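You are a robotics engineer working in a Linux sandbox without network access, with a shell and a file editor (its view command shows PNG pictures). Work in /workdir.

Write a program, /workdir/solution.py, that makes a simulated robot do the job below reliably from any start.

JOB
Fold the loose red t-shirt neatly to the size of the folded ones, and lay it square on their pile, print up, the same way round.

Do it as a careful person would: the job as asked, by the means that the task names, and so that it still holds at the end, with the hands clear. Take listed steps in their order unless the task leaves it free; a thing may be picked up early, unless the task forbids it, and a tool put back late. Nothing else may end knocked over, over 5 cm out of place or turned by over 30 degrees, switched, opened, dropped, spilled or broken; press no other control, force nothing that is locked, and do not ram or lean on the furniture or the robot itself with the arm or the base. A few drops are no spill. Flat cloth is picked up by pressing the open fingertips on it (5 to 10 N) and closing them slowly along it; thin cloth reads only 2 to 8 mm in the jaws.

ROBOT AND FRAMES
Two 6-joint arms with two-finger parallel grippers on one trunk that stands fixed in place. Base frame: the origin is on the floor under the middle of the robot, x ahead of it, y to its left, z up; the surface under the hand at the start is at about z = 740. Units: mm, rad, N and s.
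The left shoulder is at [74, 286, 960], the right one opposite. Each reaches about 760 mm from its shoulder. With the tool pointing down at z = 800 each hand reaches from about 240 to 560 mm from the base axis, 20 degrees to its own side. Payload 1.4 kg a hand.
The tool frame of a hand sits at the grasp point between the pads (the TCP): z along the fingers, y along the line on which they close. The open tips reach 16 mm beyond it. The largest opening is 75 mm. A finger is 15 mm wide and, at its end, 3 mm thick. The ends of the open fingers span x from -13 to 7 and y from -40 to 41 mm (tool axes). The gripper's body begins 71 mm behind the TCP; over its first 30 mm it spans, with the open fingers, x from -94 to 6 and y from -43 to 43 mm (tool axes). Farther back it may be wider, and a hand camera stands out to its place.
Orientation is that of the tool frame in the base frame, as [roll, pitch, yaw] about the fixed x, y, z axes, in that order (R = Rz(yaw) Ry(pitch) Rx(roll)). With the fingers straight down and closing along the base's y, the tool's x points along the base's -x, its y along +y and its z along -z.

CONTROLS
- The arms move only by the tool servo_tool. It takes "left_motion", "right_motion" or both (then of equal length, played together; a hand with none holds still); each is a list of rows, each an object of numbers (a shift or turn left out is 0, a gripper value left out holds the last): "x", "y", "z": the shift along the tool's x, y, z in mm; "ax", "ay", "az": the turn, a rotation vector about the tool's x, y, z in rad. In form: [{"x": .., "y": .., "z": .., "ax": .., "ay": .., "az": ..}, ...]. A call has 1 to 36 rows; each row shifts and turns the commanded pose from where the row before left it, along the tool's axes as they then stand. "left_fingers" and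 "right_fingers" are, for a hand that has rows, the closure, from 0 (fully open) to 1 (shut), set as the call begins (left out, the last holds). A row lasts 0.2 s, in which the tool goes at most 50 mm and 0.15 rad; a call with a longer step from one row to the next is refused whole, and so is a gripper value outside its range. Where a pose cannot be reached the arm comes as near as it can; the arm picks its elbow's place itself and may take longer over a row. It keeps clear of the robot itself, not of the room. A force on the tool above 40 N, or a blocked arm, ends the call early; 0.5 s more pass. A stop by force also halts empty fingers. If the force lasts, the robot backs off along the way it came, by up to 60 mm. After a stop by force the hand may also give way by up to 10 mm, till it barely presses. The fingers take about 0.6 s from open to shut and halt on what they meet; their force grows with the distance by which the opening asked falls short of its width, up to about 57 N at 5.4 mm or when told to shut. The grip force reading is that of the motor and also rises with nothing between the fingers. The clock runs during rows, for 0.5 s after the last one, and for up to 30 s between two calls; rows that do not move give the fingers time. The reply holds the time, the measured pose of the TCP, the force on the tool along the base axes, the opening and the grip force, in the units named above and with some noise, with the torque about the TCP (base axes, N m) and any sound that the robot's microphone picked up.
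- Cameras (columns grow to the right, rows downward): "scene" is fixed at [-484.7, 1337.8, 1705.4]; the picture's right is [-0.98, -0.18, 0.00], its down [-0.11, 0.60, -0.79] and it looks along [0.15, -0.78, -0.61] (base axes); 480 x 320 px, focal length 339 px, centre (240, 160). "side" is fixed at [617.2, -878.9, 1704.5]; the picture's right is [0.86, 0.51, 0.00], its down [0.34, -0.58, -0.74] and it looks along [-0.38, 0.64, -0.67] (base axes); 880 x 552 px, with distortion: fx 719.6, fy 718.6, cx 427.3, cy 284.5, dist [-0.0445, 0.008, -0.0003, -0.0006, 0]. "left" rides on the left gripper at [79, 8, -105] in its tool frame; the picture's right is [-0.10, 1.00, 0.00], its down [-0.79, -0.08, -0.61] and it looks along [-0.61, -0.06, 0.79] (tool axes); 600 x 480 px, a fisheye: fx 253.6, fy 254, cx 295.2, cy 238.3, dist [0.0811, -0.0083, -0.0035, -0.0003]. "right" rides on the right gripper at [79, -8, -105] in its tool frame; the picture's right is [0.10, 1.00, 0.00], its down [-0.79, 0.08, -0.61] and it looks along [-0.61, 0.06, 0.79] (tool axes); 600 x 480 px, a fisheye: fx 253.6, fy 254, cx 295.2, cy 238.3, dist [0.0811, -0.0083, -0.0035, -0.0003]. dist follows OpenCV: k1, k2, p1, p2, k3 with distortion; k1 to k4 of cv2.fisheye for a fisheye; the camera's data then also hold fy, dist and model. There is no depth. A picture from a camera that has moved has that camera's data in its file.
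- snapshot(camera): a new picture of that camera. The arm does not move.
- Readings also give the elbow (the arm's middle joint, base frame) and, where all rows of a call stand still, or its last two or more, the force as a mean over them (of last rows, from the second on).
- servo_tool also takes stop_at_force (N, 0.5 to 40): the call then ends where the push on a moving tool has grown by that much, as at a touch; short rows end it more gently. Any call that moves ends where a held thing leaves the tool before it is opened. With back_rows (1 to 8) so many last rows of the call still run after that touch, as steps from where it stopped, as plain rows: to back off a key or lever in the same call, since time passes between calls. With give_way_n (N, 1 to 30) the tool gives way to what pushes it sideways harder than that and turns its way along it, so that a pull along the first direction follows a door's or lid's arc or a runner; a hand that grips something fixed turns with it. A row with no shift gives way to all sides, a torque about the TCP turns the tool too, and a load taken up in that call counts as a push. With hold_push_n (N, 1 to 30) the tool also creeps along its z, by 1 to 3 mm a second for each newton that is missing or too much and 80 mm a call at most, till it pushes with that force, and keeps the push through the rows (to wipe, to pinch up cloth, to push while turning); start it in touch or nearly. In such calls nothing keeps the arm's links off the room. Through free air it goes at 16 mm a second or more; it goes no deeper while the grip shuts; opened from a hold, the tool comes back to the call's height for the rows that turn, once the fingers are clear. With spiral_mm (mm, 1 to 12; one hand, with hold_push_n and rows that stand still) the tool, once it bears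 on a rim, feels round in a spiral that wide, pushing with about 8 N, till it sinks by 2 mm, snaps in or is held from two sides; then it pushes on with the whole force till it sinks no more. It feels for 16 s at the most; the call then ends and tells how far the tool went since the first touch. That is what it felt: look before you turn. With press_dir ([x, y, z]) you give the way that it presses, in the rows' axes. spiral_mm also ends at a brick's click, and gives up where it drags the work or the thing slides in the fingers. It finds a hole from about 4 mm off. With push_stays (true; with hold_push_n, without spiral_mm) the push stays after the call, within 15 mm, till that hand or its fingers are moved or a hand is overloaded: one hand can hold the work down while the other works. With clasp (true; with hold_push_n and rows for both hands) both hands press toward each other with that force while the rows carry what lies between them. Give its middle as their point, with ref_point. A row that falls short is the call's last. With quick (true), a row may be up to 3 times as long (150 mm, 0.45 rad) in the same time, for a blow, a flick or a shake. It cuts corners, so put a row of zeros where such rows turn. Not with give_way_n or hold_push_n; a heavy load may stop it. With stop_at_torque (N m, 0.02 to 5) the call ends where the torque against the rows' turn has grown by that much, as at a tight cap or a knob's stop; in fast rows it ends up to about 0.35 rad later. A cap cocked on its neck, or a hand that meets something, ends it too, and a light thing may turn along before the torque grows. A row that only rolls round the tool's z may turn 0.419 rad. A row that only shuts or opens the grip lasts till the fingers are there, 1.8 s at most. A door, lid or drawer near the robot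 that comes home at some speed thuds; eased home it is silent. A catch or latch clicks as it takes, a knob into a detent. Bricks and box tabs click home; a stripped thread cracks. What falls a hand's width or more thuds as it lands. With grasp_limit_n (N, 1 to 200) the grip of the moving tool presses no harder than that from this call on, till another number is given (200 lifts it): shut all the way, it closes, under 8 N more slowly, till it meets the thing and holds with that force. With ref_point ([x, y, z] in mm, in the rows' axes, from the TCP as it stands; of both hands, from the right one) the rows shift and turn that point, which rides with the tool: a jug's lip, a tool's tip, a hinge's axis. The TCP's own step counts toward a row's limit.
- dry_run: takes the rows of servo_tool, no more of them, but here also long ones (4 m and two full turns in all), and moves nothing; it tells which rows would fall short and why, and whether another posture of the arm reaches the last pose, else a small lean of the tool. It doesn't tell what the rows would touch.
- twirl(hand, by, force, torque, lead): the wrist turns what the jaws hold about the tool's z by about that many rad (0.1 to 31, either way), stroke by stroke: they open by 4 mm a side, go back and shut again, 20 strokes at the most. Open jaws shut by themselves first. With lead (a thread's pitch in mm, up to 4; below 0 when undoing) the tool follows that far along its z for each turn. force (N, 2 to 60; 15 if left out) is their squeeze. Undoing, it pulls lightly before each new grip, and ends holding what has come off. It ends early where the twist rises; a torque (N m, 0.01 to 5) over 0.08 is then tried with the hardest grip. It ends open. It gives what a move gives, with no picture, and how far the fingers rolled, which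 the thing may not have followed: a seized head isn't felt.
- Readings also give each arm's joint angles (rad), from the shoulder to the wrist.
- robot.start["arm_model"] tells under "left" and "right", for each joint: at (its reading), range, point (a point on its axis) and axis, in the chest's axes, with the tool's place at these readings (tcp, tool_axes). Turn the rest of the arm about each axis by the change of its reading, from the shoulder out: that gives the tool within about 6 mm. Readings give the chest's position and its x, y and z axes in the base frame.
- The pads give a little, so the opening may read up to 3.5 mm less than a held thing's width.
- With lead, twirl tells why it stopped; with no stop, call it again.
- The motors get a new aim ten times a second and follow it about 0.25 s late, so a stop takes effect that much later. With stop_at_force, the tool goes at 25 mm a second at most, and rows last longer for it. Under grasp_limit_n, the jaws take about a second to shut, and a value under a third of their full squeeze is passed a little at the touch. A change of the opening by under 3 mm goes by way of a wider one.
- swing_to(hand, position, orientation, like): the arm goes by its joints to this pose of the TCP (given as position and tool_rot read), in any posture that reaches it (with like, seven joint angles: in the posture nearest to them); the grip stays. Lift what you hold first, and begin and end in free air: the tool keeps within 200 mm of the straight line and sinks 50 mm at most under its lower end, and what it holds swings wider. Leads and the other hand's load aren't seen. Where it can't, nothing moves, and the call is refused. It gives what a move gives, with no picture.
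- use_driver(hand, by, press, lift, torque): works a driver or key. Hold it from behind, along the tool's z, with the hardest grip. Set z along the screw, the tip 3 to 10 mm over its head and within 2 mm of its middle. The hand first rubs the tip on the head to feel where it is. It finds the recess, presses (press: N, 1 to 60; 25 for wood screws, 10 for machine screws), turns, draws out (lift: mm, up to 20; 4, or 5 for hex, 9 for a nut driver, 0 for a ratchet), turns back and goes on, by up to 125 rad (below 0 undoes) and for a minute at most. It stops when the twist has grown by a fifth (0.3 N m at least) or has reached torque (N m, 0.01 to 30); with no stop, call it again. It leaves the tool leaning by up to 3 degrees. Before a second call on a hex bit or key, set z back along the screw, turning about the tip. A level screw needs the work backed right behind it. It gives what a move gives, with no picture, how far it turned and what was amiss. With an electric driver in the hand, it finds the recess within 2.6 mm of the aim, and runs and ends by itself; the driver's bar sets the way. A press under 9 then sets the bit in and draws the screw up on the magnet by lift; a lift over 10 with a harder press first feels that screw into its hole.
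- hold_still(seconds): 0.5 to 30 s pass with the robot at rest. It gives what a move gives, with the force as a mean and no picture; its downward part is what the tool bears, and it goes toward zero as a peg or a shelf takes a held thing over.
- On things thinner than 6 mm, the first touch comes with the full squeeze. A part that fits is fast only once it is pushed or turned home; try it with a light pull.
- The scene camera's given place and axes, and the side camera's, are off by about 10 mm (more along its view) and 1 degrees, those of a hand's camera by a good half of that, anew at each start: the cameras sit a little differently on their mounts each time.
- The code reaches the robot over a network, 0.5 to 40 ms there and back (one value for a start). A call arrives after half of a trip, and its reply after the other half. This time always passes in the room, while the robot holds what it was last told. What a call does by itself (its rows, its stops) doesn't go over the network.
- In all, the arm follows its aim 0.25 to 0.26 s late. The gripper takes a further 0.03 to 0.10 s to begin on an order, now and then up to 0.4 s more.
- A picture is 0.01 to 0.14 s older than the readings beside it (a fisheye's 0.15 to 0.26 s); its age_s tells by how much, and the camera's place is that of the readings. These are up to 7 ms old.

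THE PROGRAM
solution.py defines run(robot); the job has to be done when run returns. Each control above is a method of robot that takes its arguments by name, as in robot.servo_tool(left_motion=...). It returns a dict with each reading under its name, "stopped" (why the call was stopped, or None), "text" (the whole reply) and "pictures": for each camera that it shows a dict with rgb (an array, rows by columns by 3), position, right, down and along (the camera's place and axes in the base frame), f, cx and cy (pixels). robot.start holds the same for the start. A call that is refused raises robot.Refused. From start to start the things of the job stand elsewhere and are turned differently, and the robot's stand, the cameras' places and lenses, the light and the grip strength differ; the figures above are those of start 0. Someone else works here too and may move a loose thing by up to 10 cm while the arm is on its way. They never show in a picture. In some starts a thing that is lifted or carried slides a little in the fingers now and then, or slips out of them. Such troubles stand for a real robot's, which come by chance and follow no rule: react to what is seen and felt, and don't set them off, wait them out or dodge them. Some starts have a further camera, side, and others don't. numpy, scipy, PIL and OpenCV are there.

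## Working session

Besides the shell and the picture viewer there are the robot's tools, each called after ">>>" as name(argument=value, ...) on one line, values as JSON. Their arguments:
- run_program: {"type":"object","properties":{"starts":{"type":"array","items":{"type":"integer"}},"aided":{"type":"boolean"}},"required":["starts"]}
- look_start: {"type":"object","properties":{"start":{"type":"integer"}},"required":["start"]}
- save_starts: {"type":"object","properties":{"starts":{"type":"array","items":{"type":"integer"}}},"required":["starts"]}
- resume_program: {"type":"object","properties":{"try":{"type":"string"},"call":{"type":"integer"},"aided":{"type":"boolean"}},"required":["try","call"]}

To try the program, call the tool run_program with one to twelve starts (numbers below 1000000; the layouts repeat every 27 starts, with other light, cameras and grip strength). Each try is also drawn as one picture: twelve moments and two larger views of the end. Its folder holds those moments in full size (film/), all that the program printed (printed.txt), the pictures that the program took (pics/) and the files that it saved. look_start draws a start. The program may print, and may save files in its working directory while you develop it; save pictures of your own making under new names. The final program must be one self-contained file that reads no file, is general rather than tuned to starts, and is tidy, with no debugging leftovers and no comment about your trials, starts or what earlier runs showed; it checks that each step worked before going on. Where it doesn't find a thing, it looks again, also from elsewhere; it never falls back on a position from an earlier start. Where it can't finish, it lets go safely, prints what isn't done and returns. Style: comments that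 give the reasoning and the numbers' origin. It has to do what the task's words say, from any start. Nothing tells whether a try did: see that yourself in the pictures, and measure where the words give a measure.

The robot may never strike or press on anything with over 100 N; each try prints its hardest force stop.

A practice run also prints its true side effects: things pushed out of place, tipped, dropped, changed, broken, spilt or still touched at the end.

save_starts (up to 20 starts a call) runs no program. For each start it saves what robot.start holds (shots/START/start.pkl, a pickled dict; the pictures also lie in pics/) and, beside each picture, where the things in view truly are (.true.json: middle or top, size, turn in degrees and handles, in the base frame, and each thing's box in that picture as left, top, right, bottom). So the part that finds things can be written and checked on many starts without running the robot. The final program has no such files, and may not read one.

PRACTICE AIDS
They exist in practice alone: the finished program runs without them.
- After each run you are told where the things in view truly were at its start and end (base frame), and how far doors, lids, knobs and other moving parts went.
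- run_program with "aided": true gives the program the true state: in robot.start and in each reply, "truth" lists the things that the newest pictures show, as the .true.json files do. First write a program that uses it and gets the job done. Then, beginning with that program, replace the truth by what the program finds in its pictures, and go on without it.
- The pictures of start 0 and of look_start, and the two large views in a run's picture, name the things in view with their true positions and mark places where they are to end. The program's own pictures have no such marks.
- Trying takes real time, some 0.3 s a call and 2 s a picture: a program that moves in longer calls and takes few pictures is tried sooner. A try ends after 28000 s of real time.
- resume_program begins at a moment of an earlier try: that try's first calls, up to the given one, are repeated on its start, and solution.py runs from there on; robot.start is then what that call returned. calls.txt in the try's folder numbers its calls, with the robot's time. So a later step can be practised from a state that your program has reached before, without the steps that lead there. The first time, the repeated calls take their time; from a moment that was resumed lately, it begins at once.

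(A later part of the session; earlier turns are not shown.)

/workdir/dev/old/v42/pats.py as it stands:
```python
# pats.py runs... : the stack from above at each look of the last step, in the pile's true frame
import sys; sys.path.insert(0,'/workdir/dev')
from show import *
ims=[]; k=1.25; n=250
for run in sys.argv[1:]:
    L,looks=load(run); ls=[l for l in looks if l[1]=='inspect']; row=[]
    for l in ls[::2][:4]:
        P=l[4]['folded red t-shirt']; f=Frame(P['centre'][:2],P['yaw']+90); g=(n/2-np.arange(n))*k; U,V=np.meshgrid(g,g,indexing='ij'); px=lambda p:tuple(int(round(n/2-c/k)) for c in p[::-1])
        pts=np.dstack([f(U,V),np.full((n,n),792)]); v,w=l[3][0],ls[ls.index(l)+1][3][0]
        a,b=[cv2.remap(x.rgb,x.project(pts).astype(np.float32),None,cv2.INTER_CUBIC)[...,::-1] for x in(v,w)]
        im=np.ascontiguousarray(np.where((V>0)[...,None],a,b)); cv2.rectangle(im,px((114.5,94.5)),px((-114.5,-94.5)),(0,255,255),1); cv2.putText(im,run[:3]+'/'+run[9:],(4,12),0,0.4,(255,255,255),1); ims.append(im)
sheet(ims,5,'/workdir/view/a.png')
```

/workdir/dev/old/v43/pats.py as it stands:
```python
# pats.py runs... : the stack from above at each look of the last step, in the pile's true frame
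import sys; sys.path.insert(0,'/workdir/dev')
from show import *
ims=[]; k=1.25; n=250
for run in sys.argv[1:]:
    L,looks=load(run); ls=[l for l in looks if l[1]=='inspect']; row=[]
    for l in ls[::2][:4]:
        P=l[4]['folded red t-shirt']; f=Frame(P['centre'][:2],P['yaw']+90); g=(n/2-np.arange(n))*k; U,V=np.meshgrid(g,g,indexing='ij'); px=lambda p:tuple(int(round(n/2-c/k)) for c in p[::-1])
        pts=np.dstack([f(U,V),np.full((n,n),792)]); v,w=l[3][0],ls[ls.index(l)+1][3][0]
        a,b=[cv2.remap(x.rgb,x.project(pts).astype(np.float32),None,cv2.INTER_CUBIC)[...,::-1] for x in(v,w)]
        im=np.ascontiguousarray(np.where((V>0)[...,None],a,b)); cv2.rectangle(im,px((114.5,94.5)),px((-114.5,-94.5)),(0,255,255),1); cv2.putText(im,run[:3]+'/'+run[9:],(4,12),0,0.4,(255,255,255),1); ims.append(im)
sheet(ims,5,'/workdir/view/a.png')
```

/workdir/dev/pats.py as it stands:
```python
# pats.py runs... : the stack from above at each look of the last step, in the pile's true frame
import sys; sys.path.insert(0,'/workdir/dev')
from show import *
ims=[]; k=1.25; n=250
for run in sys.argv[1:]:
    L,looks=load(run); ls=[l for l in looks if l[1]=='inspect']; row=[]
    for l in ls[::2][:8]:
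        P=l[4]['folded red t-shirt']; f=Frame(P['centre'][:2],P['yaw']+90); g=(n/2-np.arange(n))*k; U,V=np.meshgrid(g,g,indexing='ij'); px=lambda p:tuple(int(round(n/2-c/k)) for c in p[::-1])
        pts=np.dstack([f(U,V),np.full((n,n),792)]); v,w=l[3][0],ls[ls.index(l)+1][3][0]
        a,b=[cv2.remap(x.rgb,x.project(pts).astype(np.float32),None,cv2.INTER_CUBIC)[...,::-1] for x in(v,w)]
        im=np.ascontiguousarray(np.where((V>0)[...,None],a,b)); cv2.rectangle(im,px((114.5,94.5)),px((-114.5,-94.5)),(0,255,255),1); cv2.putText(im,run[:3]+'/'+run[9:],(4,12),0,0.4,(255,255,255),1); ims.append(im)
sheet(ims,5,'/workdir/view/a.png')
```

>>> run_program(starts=[6,11,12,13,14,15,17,20,23,25,26,2], aided=true)

```text
start 6: the program ran to its end; ended at 214 s after 161 calls; force stops 0; side effects: none; picture: runs/046_start6/film.png
truly, at the start (base frame, mm): red t-shirt middle [398.0, -25.0, 744.0], its own corners (two of the hem, then the upper outer ends) [[217.0, 178.0, 756.0], [362.0, -119.0, 749.0], [479.0, -280.0, 743.0], [468.0, 12.0, 749.0]], the middle of its top edge [591.0, -37.0, 742.0], 82% lying open; folded red t-shirt middle [350.0, -386.0, 771.0], turned -93.0 degrees; folded red t-shirt middle [360.0, -385.0, 750.0], turned -95.0 degrees; red tape gun middle [406.0, 435.0, 769.0], turned 0.0 degrees
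truly, at the end (base frame, mm): red t-shirt middle [332.0, -381.0, 794.0], its own corners (two of the hem, then the upper outer ends) [[447.0, -361.0, 792.0], [438.0, -400.0, 796.0], [365.0, -327.0, 803.0], [286.0, -389.0, 787.0]], the middle of its top edge [431.0, -386.0, 793.0], 27% lying open; folded red t-shirt middle [350.0, -386.0, 771.0], turned -93.0 degrees; folded red t-shirt middle [360.0, -385.0, 750.0], turned -95.0 degrees; red tape gun middle [406.0, 435.0, 769.0], turned 0.0 degrees
truly, parts that move: brown carton back bottom flap turns from 90 (shut) to 0 (open) degrees: 0 at the start, 0 to 0 on the way, 0 at the end; brown carton back wall turns from 90 (shut) to 0 (open) degrees: 178 at the start, 178 to 178 on the way, 178 at the end; brown carton right top flap turns from 90 (shut) to 0 (open) degrees: -0 at the start, -0 to -0 on the way, -0 at the end; brown carton back top flap turns from 90 (shut) to 0 (open) degrees: 0 at the start, 0 to 0 on the way, 0 at the end; brown carton right bottom flap turns from 90 (shut) to 0 (open) degrees: -0 at the start, -0 to -0 on the way, -0 at the end; brown carton right wall turns from 90 (shut) to 0 (open) degrees: 2 at the start, 2 to 2 on the way, 2 at the end
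the shirt measures 215 x 194 mm on a pile of 225 x 192 mm, is turned by -0 degrees and reaches 6 mm beyond the pile

start 11: the program ran to its end; ended at 246 s after 180 calls; force stops 0; side effects: none; picture: runs/046_start11/film.png
truly, at the start (base frame, mm): red t-shirt middle [535.0, 58.0, 744.0], its own corners (two of the hem, then the upper outer ends) [[394.0, 291.0, 756.0], [483.0, -28.0, 749.0], [568.0, -207.0, 743.0], [611.0, 82.0, 749.0]], the middle of its top edge [723.0, 11.0, 742.0], 82% lying open; red tape gun middle [455.0, 486.0, 769.0], turned 0.0 degrees
truly, at the end (base frame, mm): red t-shirt middle [582.0, -344.0, 793.0], its own corners (two of the hem, then the upper outer ends) [[670.0, -348.0, 794.0], [650.0, -400.0, 788.0], [636.0, -301.0, 797.0], [619.0, -393.0, 790.0]], the middle of its top edge [694.0, -363.0, 783.0], 28% lying open; folded red t-shirt middle [584.0, -349.0, 771.0], turned -104.0 degrees; folded red t-shirt middle [593.0, -349.0, 750.0], turned -107.0 degrees; red tape gun middle [455.0, 486.0, 769.0], turned 0.0 degrees
truly, parts that move: brown carton right bottom flap turns from 90 (shut) to 0 (open) degrees: -0 at the start, -0 to -0 on the way, -0 at the end; brown carton back bottom flap turns from 90 (shut) to 0 (open) degrees: 0 at the start, 0 to 0 on the way, 0 at the end; brown carton right wall turns from 90 (shut) to 0 (open) degrees: 2 at the start, 2 to 2 on the way, 2 at the end
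the shirt measures 221 x 203 mm on a pile of 222 x 188 mm, is turned by 0 degrees and reaches 11 mm beyond the pile

start 12: the program ran to its end; ended at 216 s after 165 calls; force stops 0; side effects: none; picture: runs/046_start12/film.png
truly, at the start (base frame, mm): red t-shirt middle [433.0, -52.0, 744.0], its own corners (two of the hem, then the upper outer ends) [[328.0, 199.0, 756.0], [368.0, -129.0, 749.0], [427.0, -319.0, 743.0], [511.0, -40.0, 749.0]], the middle of its top edge [611.0, -126.0, 742.0], 81% lying open; folded red t-shirt middle [317.0, -488.0, 771.0], turned -91.0 degrees; folded red t-shirt middle [327.0, -486.0, 750.0], turned -93.0 degrees; red tape gun middle [356.0, 335.0, 769.0], turned 0.0 degrees
truly, at the end (base frame, mm): red t-shirt middle [306.0, -494.0, 792.0], its own corners (two of the hem, then the upper outer ends) [[418.0, -455.0, 792.0], [410.0, -524.0, 791.0], [333.0, -442.0, 798.0], [338.0, -525.0, 789.0]], the middle of its top edge [404.0, -494.0, 788.0], 28% lying open; folded red t-shirt middle [317.0, -488.0, 771.0], turned -91.0 degrees; folded red t-shirt middle [327.0, -486.0, 750.0], turned -93.0 degrees; red tape gun middle [356.0, 335.0, 769.0], turned 0.0 degrees; brown carton right top flap middle [414.0, 515.0, 744.0], turned to -0.0 degrees (shut 90.0, open 0.0); brown carton back wall middle [337.0, 550.0, 751.0], turned to 178.0 degrees (shut 90.0, open 0.0); brown carton back top flap middle [418.0, 550.0, 751.0], turned to 0.0 degrees (shut 90.0, open 0.0)
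truly, parts that move: brown carton right wall turns from 90 (shut) to 0 (open) degrees: 2 at the start, 2 to 2 on the way, 2 at the end; brown carton right bottom flap turns from 90 (shut) to 0 (open) degrees: -0 at the start, -0 to -0 on the way, -0 at the end; brown carton back wall turns from 90 (shut) to 0 (open) degrees: 178 at the start, 178 to 178 on the way, 178 at the end; brown carton back bottom flap turns from 90 (shut) to 0 (open) degrees: 0 at the start, 0 to 0 on the way, 0 at the end; brown carton back top flap turns from 90 (shut) to 0 (open) degrees: 0 at the start, 0 to 0 on the way, 0 at the end; brown carton right top flap turns from 90 (shut) to 0 (open) degrees: -0 at the start, -0 to -0 on the way, -0 at the end
the shirt measures 218 x 201 mm on a pile of 223 x 189 mm, is turned by -1 degrees and reaches 16 mm beyond the pile

start 13: the program ran to its end; ended at 219 s after 164 calls; force stops 0; side effects: none; picture: runs/046_start13/film.png
truly, at the start (base frame, mm): red t-shirt middle [431.0, 71.0, 744.0], its own corners (two of the hem, then the upper outer ends) [[210.0, 228.0, 756.0], [417.0, -29.0, 749.0], [567.0, -159.0, 743.0], [491.0, 123.0, 749.0]], the middle of its top edge [622.0, 103.0, 742.0], 82% lying open; folded red t-shirt middle [338.0, -342.0, 771.0], turned -90.0 degrees; folded red t-shirt middle [348.0, -339.0, 750.0], turned -92.0 degrees; red tape gun middle [356.0, 485.0, 769.0], turned 0.0 degrees
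truly, at the end (base frame, mm): red t-shirt middle [328.0, -345.0, 792.0], its own corners (two of the hem, then the upper outer ends) [[441.0, -314.0, 793.0], [435.0, -368.0, 799.0], [361.0, -291.0, 797.0], [345.0, -390.0, 790.0]], the middle of its top edge [425.0, -354.0, 793.0], 27% lying open; folded red t-shirt middle [338.0, -342.0, 771.0], turned -90.0 degrees; folded red t-shirt middle [348.0, -339.0, 750.0], turned -92.0 degrees; red tape gun middle [356.0, 485.0, 769.0], turned 0.0 degrees
truly, parts that move: brown carton back wall turns from 90 (shut) to 0 (open) degrees: 178 at the start, 178 to 178 on the way, 178 at the end; brown carton right wall turns from 90 (shut) to 0 (open) degrees: 2 at the start, 2 to 2 on the way, 2 at the end; brown carton right top flap turns from 90 (shut) to 0 (open) degrees: -0 at the start, -0 to -0 on the way, -0 at the end; brown carton right bottom flap turns from 90 (shut) to 0 (open) degrees: -0 at the start, -0 to -0 on the way, -0 at the end
the shirt measures 217 x 195 mm on a pile of 222 x 188 mm, is turned by -1 degrees and reaches 12 mm beyond the pile

start 14: the program ran to its end; ended at 257 s after 192 calls; force stops 0; side effects: none; picture: runs/046_start14/film.png
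truly, at the start (base frame, mm): red t-shirt middle [446.0, 40.0, 744.0], its own corners (two of the hem, then the upper outer ends) [[207.0, 169.0, 756.0], [444.0, -61.0, 749.0], [609.0, -173.0, 743.0], [500.0, 98.0, 749.0]], the middle of its top edge [632.0, 94.0, 742.0], 82% lying open; folded red t-shirt middle [396.0, -399.0, 771.0], turned -95.0 degrees; folded red t-shirt middle [406.0, -401.0, 750.0], turned -97.0 degrees; red tape gun middle [356.0, 435.0, 769.0], turned 0.0 degrees
truly, at the end (base frame, mm): red t-shirt middle [388.0, -409.0, 794.0], its own corners (two of the hem, then the upper outer ends) [[496.0, -365.0, 792.0], [480.0, -434.0, 797.0], [433.0, -364.0, 796.0], [393.0, -439.0, 791.0]], the middle of its top edge [491.0, -422.0, 791.0], 27% lying open; folded red t-shirt middle [396.0, -399.0, 771.0], turned -95.0 degrees; folded red t-shirt middle [406.0, -401.0, 750.0], turned -97.0 degrees; red tape gun middle [356.0, 435.0, 769.0], turned 0.0 degrees
truly, parts that move: brown carton right top flap turns from 90 (shut) to 0 (open) degrees: -0 at the start, -0 to -0 on the way, -0 at the end; brown carton back wall turns from 90 (shut) to 0 (open) degrees: 178 at the start, 178 to 178 on the way, 178 at the end; brown carton back top flap turns from 90 (shut) to 0 (open) degrees: 0 at the start, 0 to 0 on the way, 0 at the end; brown carton back bottom flap turns from 90 (shut) to 0 (open) degrees: 0 at the start, 0 to 0 on the way, 0 at the end; brown carton right wall turns from 90 (shut) to 0 (open) degrees: 2 at the start, 2 to 2 on the way, 2 at the end; brown carton right bottom flap turns from 90 (shut) to 0 (open) degrees: -0 at the start, -0 to -0 on the way, -0 at the end
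the shirt measures 216 x 206 mm on a pile of 225 x 191 mm, is turned by -1 degrees and reaches 23 mm beyond the pile

start 15: the program ran to its end; ended at 235 s after 175 calls; force stops 0; side effects: none; picture: runs/046_start15/film.png
truly, at the start (base frame, mm): red t-shirt middle [438.0, 30.0, 744.0], its own corners (two of the hem, then the upper outer ends) [[222.0, 193.0, 756.0], [421.0, -70.0, 749.0], [567.0, -205.0, 743.0], [500.0, 79.0, 749.0]], the middle of its top edge [630.0, 55.0, 742.0], 82% lying open; folded red t-shirt middle [362.0, -412.0, 771.0], turned -84.0 degrees; folded red t-shirt middle [374.0, -404.0, 750.0], turned -86.0 degrees; red tape gun middle [406.0, 435.0, 769.0], turned 0.0 degrees
truly, at the end (base frame, mm): red t-shirt middle [343.0, -419.0, 793.0], its own corners (two of the hem, then the upper outer ends) [[450.0, -379.0, 793.0], [444.0, -439.0, 788.0], [374.0, -360.0, 799.0], [311.0, -438.0, 788.0]], the middle of its top edge [446.0, -407.0, 792.0], 27% lying open; folded red t-shirt middle [362.0, -412.0, 771.0], turned -84.0 degrees; folded red t-shirt middle [374.0, -404.0, 750.0], turned -86.0 degrees; red tape gun middle [406.0, 435.0, 769.0], turned 0.0 degrees
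truly, parts that move: brown carton back bottom flap turns from 90 (shut) to 0 (open) degrees: 0 at the start, 0 to 0 on the way, 0 at the end; brown carton back wall turns from 90 (shut) to 0 (open) degrees: 178 at the start, 178 to 178 on the way, 178 at the end; brown carton right top flap turns from 90 (shut) to 0 (open) degrees: -0 at the start, -0 to -0 on the way, -0 at the end; brown carton back top flap turns from 90 (shut) to 0 (open) degrees: 0 at the start, 0 to 0 on the way, 0 at the end; brown carton right bottom flap turns from 90 (shut) to 0 (open) degrees: -0 at the start, -0 to -0 on the way, -0 at the end; brown carton right wall turns from 90 (shut) to 0 (open) degrees: 2 at the start, 2 to 2 on the way, 2 at the end
the shirt measures 217 x 198 mm on a pile of 222 x 189 mm, is turned by -1 degrees and reaches 11 mm beyond the pile

start 17: the program ran to its end; ended at 215 s after 165 calls; force stops 0; side effects: none; picture: runs/046_start17/film.png
truly, at the start (base frame, mm): red t-shirt middle [437.0, 56.0, 744.0], its own corners (two of the hem, then the upper outer ends) [[315.0, 299.0, 756.0], [379.0, -26.0, 749.0], [451.0, -211.0, 743.0], [515.0, 74.0, 749.0]], the middle of its top edge [621.0, -5.0, 742.0], 82% lying open; folded red t-shirt middle [432.0, -341.0, 771.0], turned -102.0 degrees; folded red t-shirt middle [441.0, -343.0, 750.0], turned -104.0 degrees; red tape gun middle [356.0, 485.0, 769.0], turned 0.0 degrees
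truly, at the end (base frame, mm): red t-shirt middle [419.0, -336.0, 793.0], its own corners (two of the hem, then the upper outer ends) [[537.0, -321.0, 793.0], [520.0, -370.0, 795.0], [464.0, -296.0, 796.0], [423.0, -375.0, 790.0]], the middle of its top edge [515.0, -353.0, 794.0], 27% lying open; folded red t-shirt middle [432.0, -341.0, 771.0], turned -102.0 degrees; folded red t-shirt middle [441.0, -343.0, 750.0], turned -104.0 degrees; red tape gun middle [356.0, 485.0, 769.0], turned 0.0 degrees
truly, parts that move: brown carton right top flap turns from 90 (shut) to 0 (open) degrees: -0 at the start, -0 to -0 on the way, -0 at the end; brown carton right bottom flap turns from 90 (shut) to 0 (open) degrees: -0 at the start, -0 to -0 on the way, -0 at the end; brown carton back wall turns from 90 (shut) to 0 (open) degrees: 178 at the start, 178 to 178 on the way, 178 at the end; brown carton right wall turns from 90 (shut) to 0 (open) degrees: 2 at the start, 2 to 2 on the way, 2 at the end
the shirt measures 214 x 192 mm on a pile of 221 x 189 mm, is turned by 1 degrees and reaches 4 mm beyond the pile

start 20: the program ran to its end; ended at 216 s after 162 calls; force stops 1, the hardest at 40 N; side effects: none; picture: runs/046_start20/film.png
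truly, at the start (base frame, mm): red t-shirt middle [452.0, 50.0, 744.0], its own corners (two of the hem, then the upper outer ends) [[267.0, 249.0, 756.0], [418.0, -45.0, 750.0], [539.0, -204.0, 743.0], [522.0, 88.0, 749.0]], the middle of its top edge [645.0, 42.0, 742.0], 82% lying open; red tape gun middle [405.0, 435.0, 769.0], turned 0.0 degrees; folded red t-shirt middle [513.0, -401.0, 771.0], turned -90.0 degrees; folded red t-shirt middle [523.0, -398.0, 750.0], turned -93.0 degrees
truly, at the end (base frame, mm): red t-shirt middle [498.0, -404.0, 794.0], its own corners (two of the hem, then the upper outer ends) [[580.0, -317.0, 798.0], [594.0, -427.0, 797.0], [537.0, -353.0, 798.0], [514.0, -450.0, 791.0]], the middle of its top edge [598.0, -404.0, 791.0], 27% lying open; folded red t-shirt middle [513.0, -401.0, 771.0], turned -90.0 degrees; folded red t-shirt middle [523.0, -398.0, 750.0], turned -93.0 degrees; red tape gun middle [405.0, 435.0, 769.0], turned 0.0 degrees
truly, parts that move: brown carton back bottom flap turns from 90 (shut) to 0 (open) degrees: 0 at the start, 0 to 0 on the way, 0 at the end; brown carton back wall turns from 90 (shut) to 0 (open) degrees: 178 at the start, 178 to 178 on the way, 178 at the end; brown carton right top flap turns from 90 (shut) to 0 (open) degrees: -0 at the start, -0 to -0 on the way, -0 at the end; brown carton back top flap turns from 90 (shut) to 0 (open) degrees: 0 at the start, 0 to 0 on the way, 0 at the end; brown carton right bottom flap turns from 90 (shut) to 0 (open) degrees: -0 at the start, -0 to -0 on the way, -0 at the end; brown carton right wall turns from 90 (shut) to 0 (open) degrees: 2 at the start, 2 to 2 on the way, 2 at the end
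the shirt measures 215 x 199 mm on a pile of 224 x 191 mm, is turned by -1 degrees and reaches 10 mm beyond the pile

start 23: the program ran to its end; ended at 136 s after 116 calls; force stops 0; side effects: none; picture: runs/046_start23/film.png
truly, at the start (base frame, mm): red t-shirt middle [576.0, -101.0, 744.0], its own corners (two of the hem, then the upper outer ends) [[400.0, 106.0, 756.0], [539.0, -194.0, 749.0], [653.0, -357.0, 743.0], [648.0, -65.0, 749.0]], the middle of its top edge [769.0, -117.0, 742.0], 81% lying open; folded red t-shirt middle [412.0, -532.0, 771.0], turned -85.0 degrees; folded red t-shirt middle [424.0, -524.0, 750.0], turned -88.0 degrees; red tape gun middle [456.0, 335.0, 769.0], turned 0.0 degrees
truly, at the end (base frame, mm): red t-shirt middle [561.0, -46.0, 750.0], its own corners (two of the hem, then the upper outer ends) [[620.0, 221.0, 742.0], [590.0, 58.0, 771.0], [413.0, -228.0, 741.0], [615.0, -72.0, 762.0]], the middle of its top edge [610.0, -205.0, 742.0], 48% lying open; red tape gun middle [456.0, 335.0, 769.0], turned 0.0 degrees; folded red t-shirt middle [412.0, -532.0, 771.0], turned -85.0 degrees; folded red t-shirt middle [424.0, -524.0, 750.0], turned -88.0 degrees; brown carton right wall middle [437.0, 515.0, 744.0], turned to 2.0 degrees (shut 90.0, open 0.0); brown carton back bottom flap middle [356.0, 550.0, 751.0], turned to 0.0 degrees (shut 90.0, open 0.0); brown carton back wall middle [437.0, 550.0, 751.0], turned to 178.0 degrees (shut 90.0, open 0.0); brown carton right top flap middle [514.0, 515.0, 744.0], turned to -0.0 degrees (shut 90.0, open 0.0); brown carton back top flap middle [518.0, 550.0, 751.0], turned to 0.0 degrees (shut 90.0, open 0.0)
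truly, parts that move: brown carton right bottom flap turns from 90 (shut) to 0 (open) degrees: -0 at the start, -0 to -0 on the way, -0 at the end; brown carton right wall turns from 90 (shut) to 0 (open) degrees: 2 at the start, 2 to 2 on the way, 2 at the end; brown carton back bottom flap turns from 90 (shut) to 0 (open) degrees: 0 at the start, 0 to 0 on the way, 0 at the end; brown carton back wall turns from 90 (shut) to 0 (open) degrees: 178 at the start, 178 to 178 on the way, 178 at the end; brown carton right top flap turns from 90 (shut) to 0 (open) degrees: -0 at the start, -0 to -0 on the way, -0 at the end; brown carton back top flap turns from 90 (shut) to 0 (open) degrees: 0 at the start, 0 to 0 on the way, 0 at the end; brown carton front bottom flap turns from 90 (shut) to 0 (open) degrees: 0 at the start, 0 to 0 on the way, 0 at the end
FAILED first_fold Trouble('the hem does not open')

start 25: the program ran to its end; ended at 222 s after 169 calls; force stops 0; side effects: none; picture: runs/046_start25/film.png
truly, at the start (base frame, mm): red t-shirt middle [502.0, 81.0, 744.0], its own corners (two of the hem, then the upper outer ends) [[304.0, 266.0, 756.0], [475.0, -17.0, 750.0], [606.0, -166.0, 743.0], [569.0, 124.0, 749.0]], the middle of its top edge [696.0, 86.0, 742.0], 82% lying open; red tape gun middle [456.0, 485.0, 769.0], turned 0.0 degrees; folded red t-shirt middle [441.0, -385.0, 771.0], turned -90.0 degrees; folded red t-shirt middle [451.0, -382.0, 750.0], turned -92.0 degrees
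truly, at the end (base frame, mm): red t-shirt middle [434.0, -383.0, 793.0], its own corners (two of the hem, then the upper outer ends) [[543.0, -360.0, 796.0], [539.0, -415.0, 796.0], [466.0, -326.0, 803.0], [410.0, -386.0, 793.0]], the middle of its top edge [534.0, -387.0, 791.0], 28% lying open; folded red t-shirt middle [441.0, -385.0, 771.0], turned -90.0 degrees; folded red t-shirt middle [451.0, -382.0, 750.0], turned -92.0 degrees; red tape gun middle [456.0, 485.0, 769.0], turned 0.0 degrees
truly, parts that move: brown carton right bottom flap turns from 90 (shut) to 0 (open) degrees: -0 at the start, -0 to -0 on the way, -0 at the end; brown carton back bottom flap turns from 90 (shut) to 0 (open) degrees: 0 at the start, 0 to 0 on the way, 0 at the end; brown carton right wall turns from 90 (shut) to 0 (open) degrees: 2 at the start, 2 to 2 on the way, 2 at the end
the shirt measures 217 x 200 mm on a pile of 221 x 189 mm, is turned by -3 degrees and reaches 11 mm beyond the pile

start 26: the program ran to its end; ended at 262 s after 199 calls; force stops 0; side effects: none; picture: runs/046_start26/film.png
truly, at the start (base frame, mm): red t-shirt middle [443.0, 152.0, 744.0], its own corners (two of the hem, then the upper outer ends) [[312.0, 390.0, 756.0], [388.0, 68.0, 749.0], [466.0, -115.0, 743.0], [520.0, 172.0, 749.0]], the middle of its top edge [629.0, 97.0, 742.0], 82% lying open; folded red t-shirt middle [405.0, -317.0, 771.0], turned -85.0 degrees; folded red t-shirt middle [417.0, -309.0, 750.0], turned -88.0 degrees
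truly, at the end (base frame, mm): red t-shirt middle [388.0, -314.0, 793.0], its own corners (two of the hem, then the upper outer ends) [[477.0, -248.0, 791.0], [484.0, -324.0, 790.0], [425.0, -271.0, 793.0], [415.0, -328.0, 787.0]], the middle of its top edge [488.0, -304.0, 790.0], 28% lying open; folded red t-shirt middle [405.0, -317.0, 771.0], turned -85.0 degrees; folded red t-shirt middle [417.0, -309.0, 750.0], turned -88.0 degrees; red tape gun middle [356.0, 535.0, 769.0], turned 0.0 degrees
truly, parts that move: brown carton right top flap turns from 90 (shut) to 0 (open) degrees: -0 at the start, -0 to -0 on the way, -0 at the end; brown carton right wall turns from 90 (shut) to 0 (open) degrees: 2 at the start, 2 to 2 on the way, 2 at the end; brown carton right bottom flap turns from 90 (shut) to 0 (open) degrees: -0 at the start, -0 to -0 on the way, -0 at the end; brown carton back top flap turns from 90 (shut) to 0 (open) degrees: 0 at the start, 0 to 0 on the way, 0 at the end; brown carton back wall turns from 90 (shut) to 0 (open) degrees: 178 at the start, 178 to 178 on the way, 178 at the end
the shirt measures 214 x 214 mm on a pile of 223 x 190 mm, is turned by 0 degrees and reaches 17 mm beyond the pile

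start 2: the program ran to its end; ended at 213 s after 164 calls; force stops 0; side effects: none; picture: runs/046_start2/film.png
truly, at the start (base frame, mm): red t-shirt middle [470.0, -81.0, 744.0], its own corners (two of the hem, then the upper outer ends) [[362.0, 167.0, 756.0], [407.0, -160.0, 749.0], [468.0, -349.0, 742.0], [549.0, -68.0, 748.0]], the middle of its top edge [650.0, -153.0, 742.0], 81% lying open; folded red t-shirt middle [389.0, -515.0, 771.0], turned -81.0 degrees; folded red t-shirt middle [400.0, -504.0, 750.0], turned -84.0 degrees; red tape gun middle [406.0, 335.0, 769.0], turned 0.0 degrees
truly, at the end (base frame, mm): red t-shirt middle [375.0, -522.0, 795.0], its own corners (two of the hem, then the upper outer ends) [[476.0, -502.0, 793.0], [473.0, -535.0, 793.0], [401.0, -456.0, 802.0], [336.0, -541.0, 796.0]], the middle of its top edge [483.0, -501.0, 796.0], 25% lying open; folded red t-shirt middle [389.0, -515.0, 771.0], turned -81.0 degrees; folded red t-shirt middle [400.0, -504.0, 750.0], turned -84.0 degrees; red tape gun middle [406.0, 335.0, 769.0], turned 0.0 degrees; brown carton right top flap middle [464.0, 515.0, 744.0], turned to -0.0 degrees (shut 90.0, open 0.0); brown carton back wall middle [387.0, 550.0, 751.0], turned to 178.0 degrees (shut 90.0, open 0.0); brown carton back bottom flap middle [306.0, 550.0, 751.0], turned to 0.0 degrees (shut 90.0, open 0.0)
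truly, parts that move: brown carton right bottom flap turns from 90 (shut) to 0 (open) degrees: -0 at the start, -0 to -0 on the way, -0 at the end; brown carton right wall turns from 90 (shut) to 0 (open) degrees: 2 at the start, 2 to 2 on the way, 2 at the end; brown carton back bottom flap turns from 90 (shut) to 0 (open) degrees: 0 at the start, 0 to 0 on the way, 0 at the end; brown carton back wall turns from 90 (shut) to 0 (open) degrees: 178 at the start, 178 to 178 on the way, 178 at the end; brown carton right top flap turns from 90 (shut) to 0 (open) degrees: -0 at the start, -0 to -0 on the way, -0 at the end; brown carton back top flap turns from 90 (shut) to 0 (open) degrees: 0 at the start, 0 to 0 on the way, 0 at the end; brown carton front bottom flap turns from 90 (shut) to 0 (open) degrees: 0 at the start, 0 to 0 on the way, 0 at the end
the shirt measures 218 x 193 mm on a pile of 224 x 189 mm, is turned by -2 degrees and reaches 8 mm beyond the pile
```

```bash
cd /workdir; for s in 6 11 12 13 14 15 17 20 23 25 26 2; do echo "--- $s"; grep -E "TROUBLE|TUG|END|FAILED|Letting" runs/046_start$s/trace.txt | cut -c1-200; done; python3 dev/pats.py 046_start{6,11,12,13,14,15,17,20,25,26,2}
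```

```text
--- 6
    END corners [[-108.0, -83.0], [100.0, -79.0], [96.0, 95.0], [-107.0, 89.0]] neck [81.  4.] top 820.0 pile [350.0, -386.0, 771.0] -93.0
--- 11
    TUG [  1. -13.] -1.5 w194 corners [[-109.0, -84.0], [93.0, -105.0], [82.0, 83.0], [-111.0, 68.0]] neck [102. -12.] top 814.0 pile [584.0, -349.0, 771.0] -104.0
    END corners [[-103.0, -76.0], [105.0, -77.0], [101.0, 89.0], [-98.0, 92.0]] neck [110.  13.] top 814.0 pile [584.0, -349.0, 771.0] -104.0
--- 12
    END corners [[-107.0, -96.0], [99.0, -101.0], [105.0, 86.0], [-99.0, 91.0]] neck [87. -4.] top 819.0 pile [317.0, -488.0, 771.0] -91.0
--- 13
    END corners [[-100.0, -88.0], [101.0, -90.0], [106.0, 84.0], [-104.0, 91.0]] neck [ 87. -12.] top 814.0 pile [338.0, -342.0, 771.0] -90.0
--- 14
    TUG [ -1. -17.] -3.1 w198 corners [[-105.0, -92.0], [79.0, -122.0], [97.0, 79.0], [-102.0, 85.0]] neck [ 94. -23.] top 816.0 pile [396.0, -399.0, 771.0] -95.0
    TUG [ 3. 14.] -2.0 w198 corners [[-97.0, -73.0], [91.0, -85.0], [84.0, 107.0], [-89.0, 109.0]] neck [98. 13.] top 823.0 pile [396.0, -399.0, 771.0] -95.0
    END corners [[-92.0, -104.0], [88.0, -114.0], [92.0, 84.0], [-103.0, 82.0]] neck [ 97. -15.] top 818.0 pile [396.0, -399.0, 771.0] -95.0
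--- 15
    TROUBLE a move was cut short: out of reach
    END corners [[-111.0, -90.0], [85.0, -104.0], [94.0, 82.0], [-114.0, 85.0]] neck [84. -4.] top 819.0 pile [362.0, -412.0, 771.0] -84.0
--- 17
    END corners [[-100.0, -84.0], [93.0, -87.0], [100.0, 94.0], [-109.0, 86.0]] neck [84.  6.] top 815.0 pile [432.0, -341.0, 771.0] -102.0
--- 20
    TROUBLE a move was cut short: stopped in row 13 (right hand): the force on the tool passed its limit at 40 N (the readings are from after the stop); the commanded pose is now the measured one
    END corners [[-108.0, -86.0], [71.0, -99.0], [97.0, 71.0], [-102.0, 89.0]] neck [85. -3.] top 822.0 pile [513.0, -401.0, 771.0] -90.0
--- 23
    TROUBLE the hem does not open
    TROUBLE the shirt does not lie spread out with its print up
    TROUBLE the shirt does not lie spread out with its print up
    TROUBLE the shirt does not lie spread out with its print up
FAILED Trouble('the hem does not open')
--- 25
    END corners [[-105.0, -83.0], [99.0, -104.0], [116.0, 75.0], [-97.0, 92.0]] neck [93. -2.] top 820.0 pile [441.0, -385.0, 771.0] -90.0
--- 26
    TUG [-5. 11.] -0.7 w199 corners [[-109.0, -83.0], [76.0, -97.0], [85.0, 107.0], [-106.0, 105.0]] neck [86. -5.] top 816.0 pile [405.0, -317.0, 771.0] -85.0
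    TUG [ -4. -15.] 2.2 w199 corners [[-96.0, -111.0], [76.0, -113.0], [85.0, 89.0], [-107.0, 83.0]] neck [ 86. -25.] top 818.0 pile [405.0, -317.0, 771.0] -85.0
    END corners [[-106.0, -97.0], [79.0, -100.0], [76.0, 108.0], [-106.0, 98.0]] neck [84.  6.] top 825.0 pile [405.0, -317.0, 771.0] -85.0
--- 2
    END corners [[-110.0, -84.0], [87.0, -100.0], [95.0, 71.0], [-108.0, 82.0]] neck [95. -1.] top 819.0 pile [389.0, -515.0, 771.0] -81.0
```

View /workdir/view/a.png

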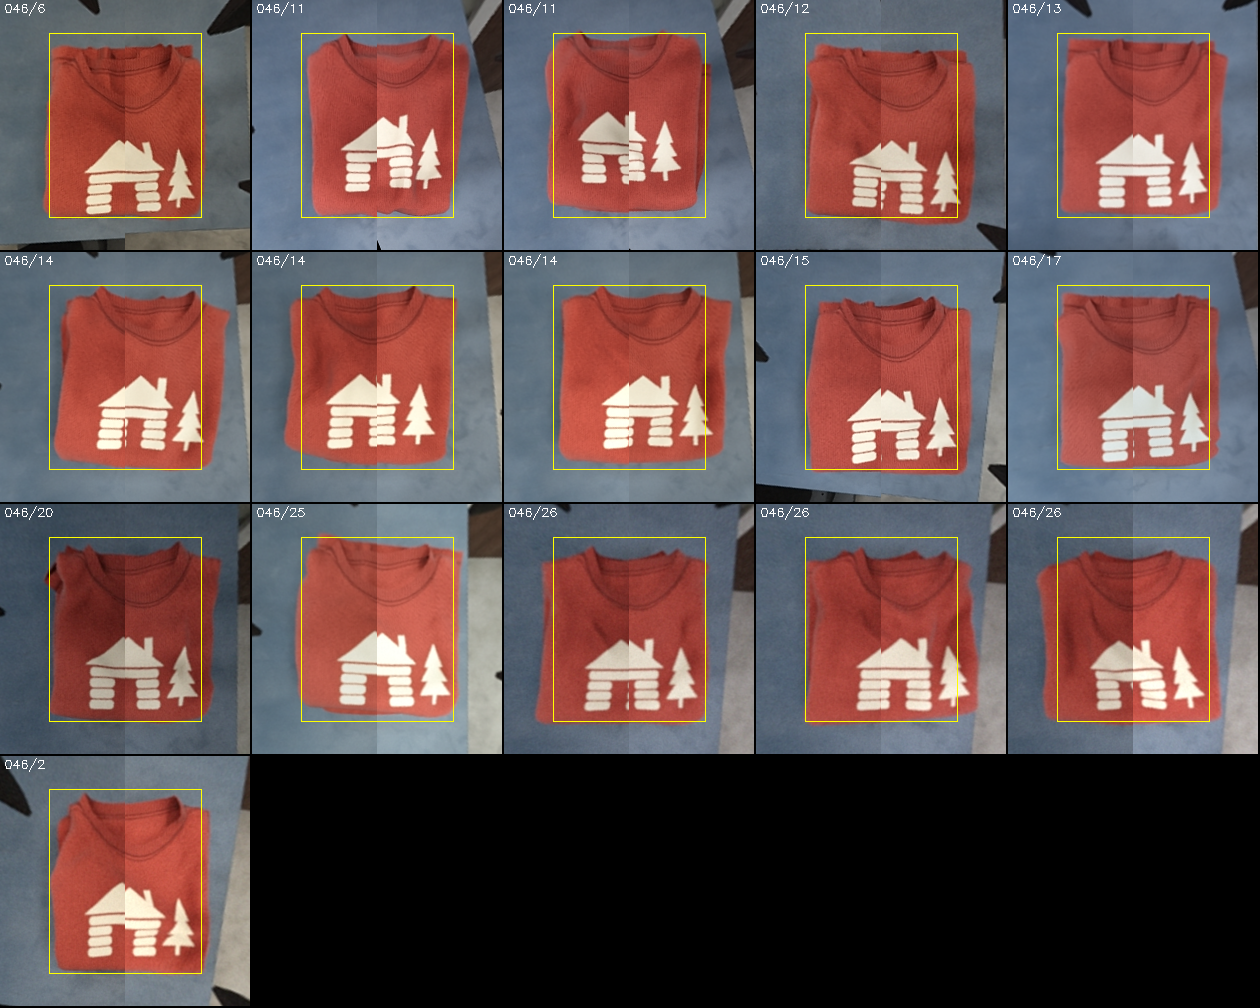

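```bash
cd /workdir && python3 dev/tlen.py '037|046'; cat dev/tlen.py; grep -A12 TUG runs/046_start14/trace.txt | sed 's/square_up.//g; s/tug.tug/tug/' | cut -c1-150 | grep -v look_down; grep -A12 TUG runs/046_start26/trace.txt | sed 's/square_up.//g; s/tug.tug/tug/' | cut -c1-150| grep -v look_down
```

```text
037/14 far [214. 181.] w 193 177 neck [211.   5.] hem [179. 170.] d -36 top 785.0 | far [206. 183.] w 182 194 neck [212.  -7.] hem [179. 171.] d -37 top 824.0
037/17 far [206. 196.] w 188 191 neck [214.  -6.] hem [166. 170.] d -46 top 780.0 | far [207. 197.] w 169 213 neck [219. -17.] hem [169. 171.] d -49 top 815.0
037/19 far [185. 195.] w 177 177 neck [208.  -9.] hem [189. 183.] d -22 top 780.0 | far [191. 193.] w 171 190 neck [206.  -7.] hem [188. 192.] d -16 top 819.0
037/22 far [207. 193.] w 189 191 neck [211.  -7.] hem [191. 181.] d -25 top 775.0 | far [202. 194.] w 183 199 neck [212. -11.] hem [192. 183.] d -25 top 812.0
037/4 far [209. 209.] w 176 173 neck [218. -11.] hem [174. 170.] d -46 top 775.0 | far [209. 212.] w 168 185 neck [221.  -8.] hem [175. 173.] d -47 top 816.0
046/11 far [204. 192.] w 176 166 neck [211.   3.] hem [183. 182.] d -28 top 773.0 | far [207. 200.] w 168 166 neck [210.  11.] hem [183. 178.] d -30 top 814.0
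046/12 far [201. 206.] w 187 188 neck [195.  13.] hem [206. 197.] d   6 top 777.0 | far [206. 203.] w 187 187 neck [190.   7.] hem [201. 198.] d  10 top 819.0
046/13 far [196. 205.] w 186 181 neck [142.  -8.] hem [202. 195.] d  56 top 800.0 | far [201. 210.] w 179 174 neck [189. -18.] hem [206. 198.] d  13 top 814.0
046/14 far [188. 198.] w 186 182 neck [205.  -1.] hem [197. 187.] d -13 top 774.0 | far [180. 194.] w 187 198 neck [194. -14.] hem [197. 183.] d  -4 top 818.0
046/15 far [187. 206.] w 183 182 neck [188.  -3.] hem [202. 186.] d   6 top 791.0 | far [195. 208.] w 175 186 neck [196.  -5.] hem [204. 191.] d   1 top 819.0
046/17 far [192. 208.] w 188 175 neck [189.   4.] hem [204. 189.] d   7 top 778.0 | far [192. 209.] w 170 180 neck [188.  -6.] hem [205. 196.] d  12 top 815.0
046/2 far [182. 198.] w 171 169 neck [203.  -5.] hem [191. 178.] d -18 top 783.0 | far [198. 203.] w 166 171 neck [204.   4.] hem [197. 189.] d -11 top 819.0
046/20 far [194. 194.] w 184 155 neck [193.  16.] hem [167. 186.] d -17 top 789.0 | far [179. 199.] w 175 172 neck [190.   2.] hem [169. 187.] d -12 top 822.0
046/25 far [203. 205.] w 184 177 neck [197.   5.] hem [196. 199.] d   1 top 777.0 | far [205. 214.] w 175 180 neck [194.   2.] hem [202. 200.] d   7 top 820.0
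046/26 far [181. 188.] w 193 192 neck [189. -10.] hem [188. 184.] d  -2 top 782.0 | far [184. 182.] w 195 208 neck [190.   5.] hem [184. 184.] d  -6 top 825.0
046/6 far [204. 198.] w 181 170 neck [189.   9.] hem [199. 194.] d   7 top 789.0 | far [208. 203.] w 171 174 neck [188.   2.] hem [203. 196.] d  11 top 820.0
import sys,glob,re; sys.path.insert(0,'/workdir/dev')
from show import *
np.set_printoptions(suppress=True,precision=0,linewidth=220)
def fr(T,toward):
    c=np.array(T['corners'])[:,:2]; m=c.mean(0); l=Frame(m,toward).local(c); o=np.argsort(np.arctan2(l[:,1],l[:,0])); c=c[o]
    f=Frame((c[0]+c[3])/2,bearing(c[3]-c[0])-90); n=f.local(np.array(T['neck'])); h=f.local(np.array(T['own_corners'][:2]))
    return 'far',f.local(c[1:3])[:,0],'w %3.0f %3.0f'%(np.linalg.norm(c[3]-c[0]),np.linalg.norm(c[2]-c[1])),'neck',n,'hem',h[:,0],'d %3.0f'%(h[:,0].mean()-n[0]),'top',T['top_z']
for f in sorted(glob.glob('/workdir/runs/0[3-9]*/log.pkl')):
    run=f.split('/')[-2]; L=pickle.load(open(f,'rb')); S=L['saved']
    if 'put_on_pile' not in S or (len(sys.argv)>1 and not re.search(sys.argv[1],run)): continue
    T0=S['put_on_pile']['truth']; T1=L['views'][-1][5]
    print(run[:3]+'/'+run[9:],*fr(T0['red t-shirt'],0),'|',*fr(T1['red t-shirt'],0))
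    TUG [ -1. -17.] -3.1 w198 corners [[-105.0, -92.0], [79.0, -122.0], [97.0, 79.0], [-102.0, 85.0]] neck [ 94. -23.] top 816.0 pile [396.0, -399.0, 
161 t=215.6 r=2010 tug.pinch.touch.travel | r n11 [ 413 -347   65] off[-4 -8  0] F[1 0 1] g46.1 
162 t=216.3 r=2016 tug.pinch.touch.settle | r n1 [ 412 -340   59] off[-10  -7  -4] F[-1  0  0] g46.1 
163 t=217.1 r=2022 tug.pinch.touch.settle | r n1 [ 417 -339   62] off[-9 -7 -4] F[-2  0  1] g46.1 
164 t=219.2 r=2035 tug.pinch.touch.stay.stay | r n8 [ 418 -341   51] off[ -9  -8 -15] F[-1  1  4] g46.1 
165 t=222.3 r=2061 tug.pinch.stay.stay | r n1 [ 417 -348   51] off[ -9 -15 -15] F[-1  0  6] g9.0 
166 t=223.1 r=2067 tug.pinch.lift_off | r n1 [ 415 -347   55] off[-12 -14  -7] F[ 0 -1  1] g8.8 
167 t=224.2 r=2078 tug.lay_down | r n3 [ 417 -342  102] off[ 3  5 -2] F[-1  0 -1] g8.5 
168 t=225.6 r=2092 tug.lay_down | r n4 [ 420 -323   66] off[8 6 6] F[0 0 0] g8.5 
169 t=226.3 r=2098 tug.lay_down.settle | r n1 [ 413 -326   56] off[8 8 2] F[3 0 1] g8.5 
170 t=227.2 r=2105 tug.lay_down.stay.stay | r n1 [ 410 -326   55] off[6 7 1] F[0 0 0] g36.5 
171 t=227.9 r=2111 tug.lay_down | r n1 [ 407 -305   76] off[-1  4 -8] F[-1  0  0] g36.5 
    side picture, call 172
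--
    TUG [ 3. 14.] -2.0 w198 corners [[-97.0, -73.0], [91.0, -85.0], [84.0, 107.0], [-89.0, 109.0]] neck [98. 13.] top 823.0 pile [396.0, -399.0, 771.0
177 t=237.9 r=2128 tug.pinch.touch.travel | r n11 [ 381 -467   72] off[7 3 7] F[1 0 1] g46.1 
178 t=238.7 r=2131 tug.pinch.touch.settle | r n1 [ 375 -467   63] off[7 5 6] F[1 0 1] g46.1 
179 t=240.8 r=2144 tug.pinch.touch.stay.stay | r n8 [ 376 -467   49] off[ 8  5 -8] F[0 0 4] g46.1 
180 t=244.3 r=2176 tug.pinch.stay.stay | r n1 [ 375 -461   51] off[ 7 11 -7] F[-1  1  6] g5.2 
181 t=245.1 r=2183 tug.pinch.lift_off | r n1 [ 372 -460   57] off[ 4 12 -5] F[ 2 -1  0] g5.2 
182 t=246.3 r=2194 tug.lay_down | r n3 [ 371 -465  107] off[ 0 -5  3] F[-2  2  0] g5.0 
183 t=247.4 r=2202 tug.lay_down | r n3 [ 377 -481   68] off[ 3 -6  8] F[-2  1  1] g5.0 
184 t=248.2 r=2208 tug.lay_down.settle | r n1 [ 373 -478   57] off[ 3 -9  5] F[2 0 1] g5.0 
185 t=249.1 r=2215 tug.lay_down.stay.stay | r n1 [ 372 -477   57] off[ 2 -8  5] F[1 0 0] g36.1 
186 t=249.8 r=2219 tug.lay_down | r n1 [ 368 -497   85] off[ 1 -3  3] F[-2  2  0] g36.1 
    side picture, call 187
    TUG [-5. 11.] -0.7 w199 corners [[-109.0, -83.0], [76.0, -97.0], [85.0, 107.0], [-106.0, 105.0]] neck [86. -5.] top 816.0 pile [405.0, -317.0, 771
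165 t=214.6 r=2022 tug.pinch.touch.travel | r n11 [ 389 -396   62] off[-5 -6 -2] F[1 0 0] g45.8 
166 t=215.5 r=2027 tug.pinch.touch.settle | r n1 [ 390 -391   59] off[-8 -6 -4] F[-1  0  0] g45.8 
167 t=216.2 r=2029 tug.pinch.touch.settle | r n1 [ 391 -388   59] off[-10  -5  -6] F[-2  1 -2] g45.8 
168 t=216.9 r=2034 tug.pinch.touch.settle | r n1 [ 395 -389   60] off[-9 -4 -7] F[-1  1  0] g45.8 
169 t=219.1 r=2049 tug.pinch.touch.stay.stay | r n8 [ 396 -387   47] off[ -8  -3 -20] F[-1  0  4] g45.8 
170 t=221.6 r=2073 tug.pinch.stay.stay | r n1 [ 396 -380   50] off[ -8   5 -17] F[1 0 7] g5.2 
171 t=222.3 r=2079 tug.pinch.lift_off | r n1 [ 394 -378   55] off[-10   5  -6] F[0 0 0] g5.6 
172 t=223.5 r=2087 tug.lay_down | r n3 [ 396 -385  103] off[ 3 -8  1] F[0 1 0] g5.2 
173 t=224.6 r=2095 tug.lay_down | r n3 [ 400 -397   65] off[  5 -10   7] F[-1  1  0] g5.2 
174 t=225.3 r=2101 tug.lay_down.settle | r n1 [ 394 -392   54] off[  3 -12   2] F[ 2 -2  2] g5.2 
175 t=226.1 r=2106 tug.lay_down.settle | r n1 [ 395 -389   55] off[  4 -13  -1] F[ 1 -2  1] g5.2 
176 t=231.6 r=2143 tug.lay_down.stay.stay | r n1 [ 393 -386   54] off[  2 -10  -2] F[2 0 0] g36.4 
--
    TUG [ -4. -15.] 2.2 w199 corners [[-96.0, -111.0], [76.0, -113.0], [85.0, 89.0], [-107.0, 83.0]] neck [ 86. -25.] top 818.0 pile [405.0, -317.0, 7
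183 t=242.4 r=2170 tug.pinch.touch.travel | r n11 [ 379 -256   69] off[ 6 -6  5] F[0 0 1] g46.5 
184 t=243.1 r=2174 tug.pinch.touch.settle | r n1 [ 374 -252   63] off[ 6 -7  5] F[0 0 0] g46.5 
185 t=245.2 r=2191 tug.pinch.touch.stay.stay | r n8 [ 376 -252   51] off[ 7 -7 -7] F[-1  0  4] g46.5 
186 t=247.9 r=2224 tug.pinch.stay.stay | r n1 [ 377 -260   52] off[  9 -15  -6] F[ 0 -1  6] g6.3 
187 t=248.7 r=2231 tug.pinch.lift_off | r n1 [ 372 -258   59] off[  5 -14  -3] F[ 0 -2  1] g5.9 
188 t=250.3 r=2246 tug.lay_down | r n3 [ 369 -253  100] off[-3  5 -3] F[ 0  0 -1] g6.3 
189 t=251.5 r=2255 tug.lay_down | r n3 [ 376 -236   63] off[3 7 5] F[0 1 1] g6.3 
190 t=252.2 r=2261 tug.lay_down.settle | r n1 [ 373 -240   58] off[ 2 10  4] F[1 1 2] g6.3 
191 t=252.9 r=2268 tug.lay_down.settle | r n1 [ 373 -242   58] off[ 2 10  3] F[1 2 2] g6.3 
192 t=253.8 r=2275 tug.lay_down.stay.stay | r n1 [ 373 -243   58] off[ 2 10  3] F[0 0 0] g36.4 
193 t=254.6 r=2279 tug.lay_down | r n1 [ 365 -225   79] off[-2  3 -5] F[-1  0  0] g36.4 
    side picture, call 194
```

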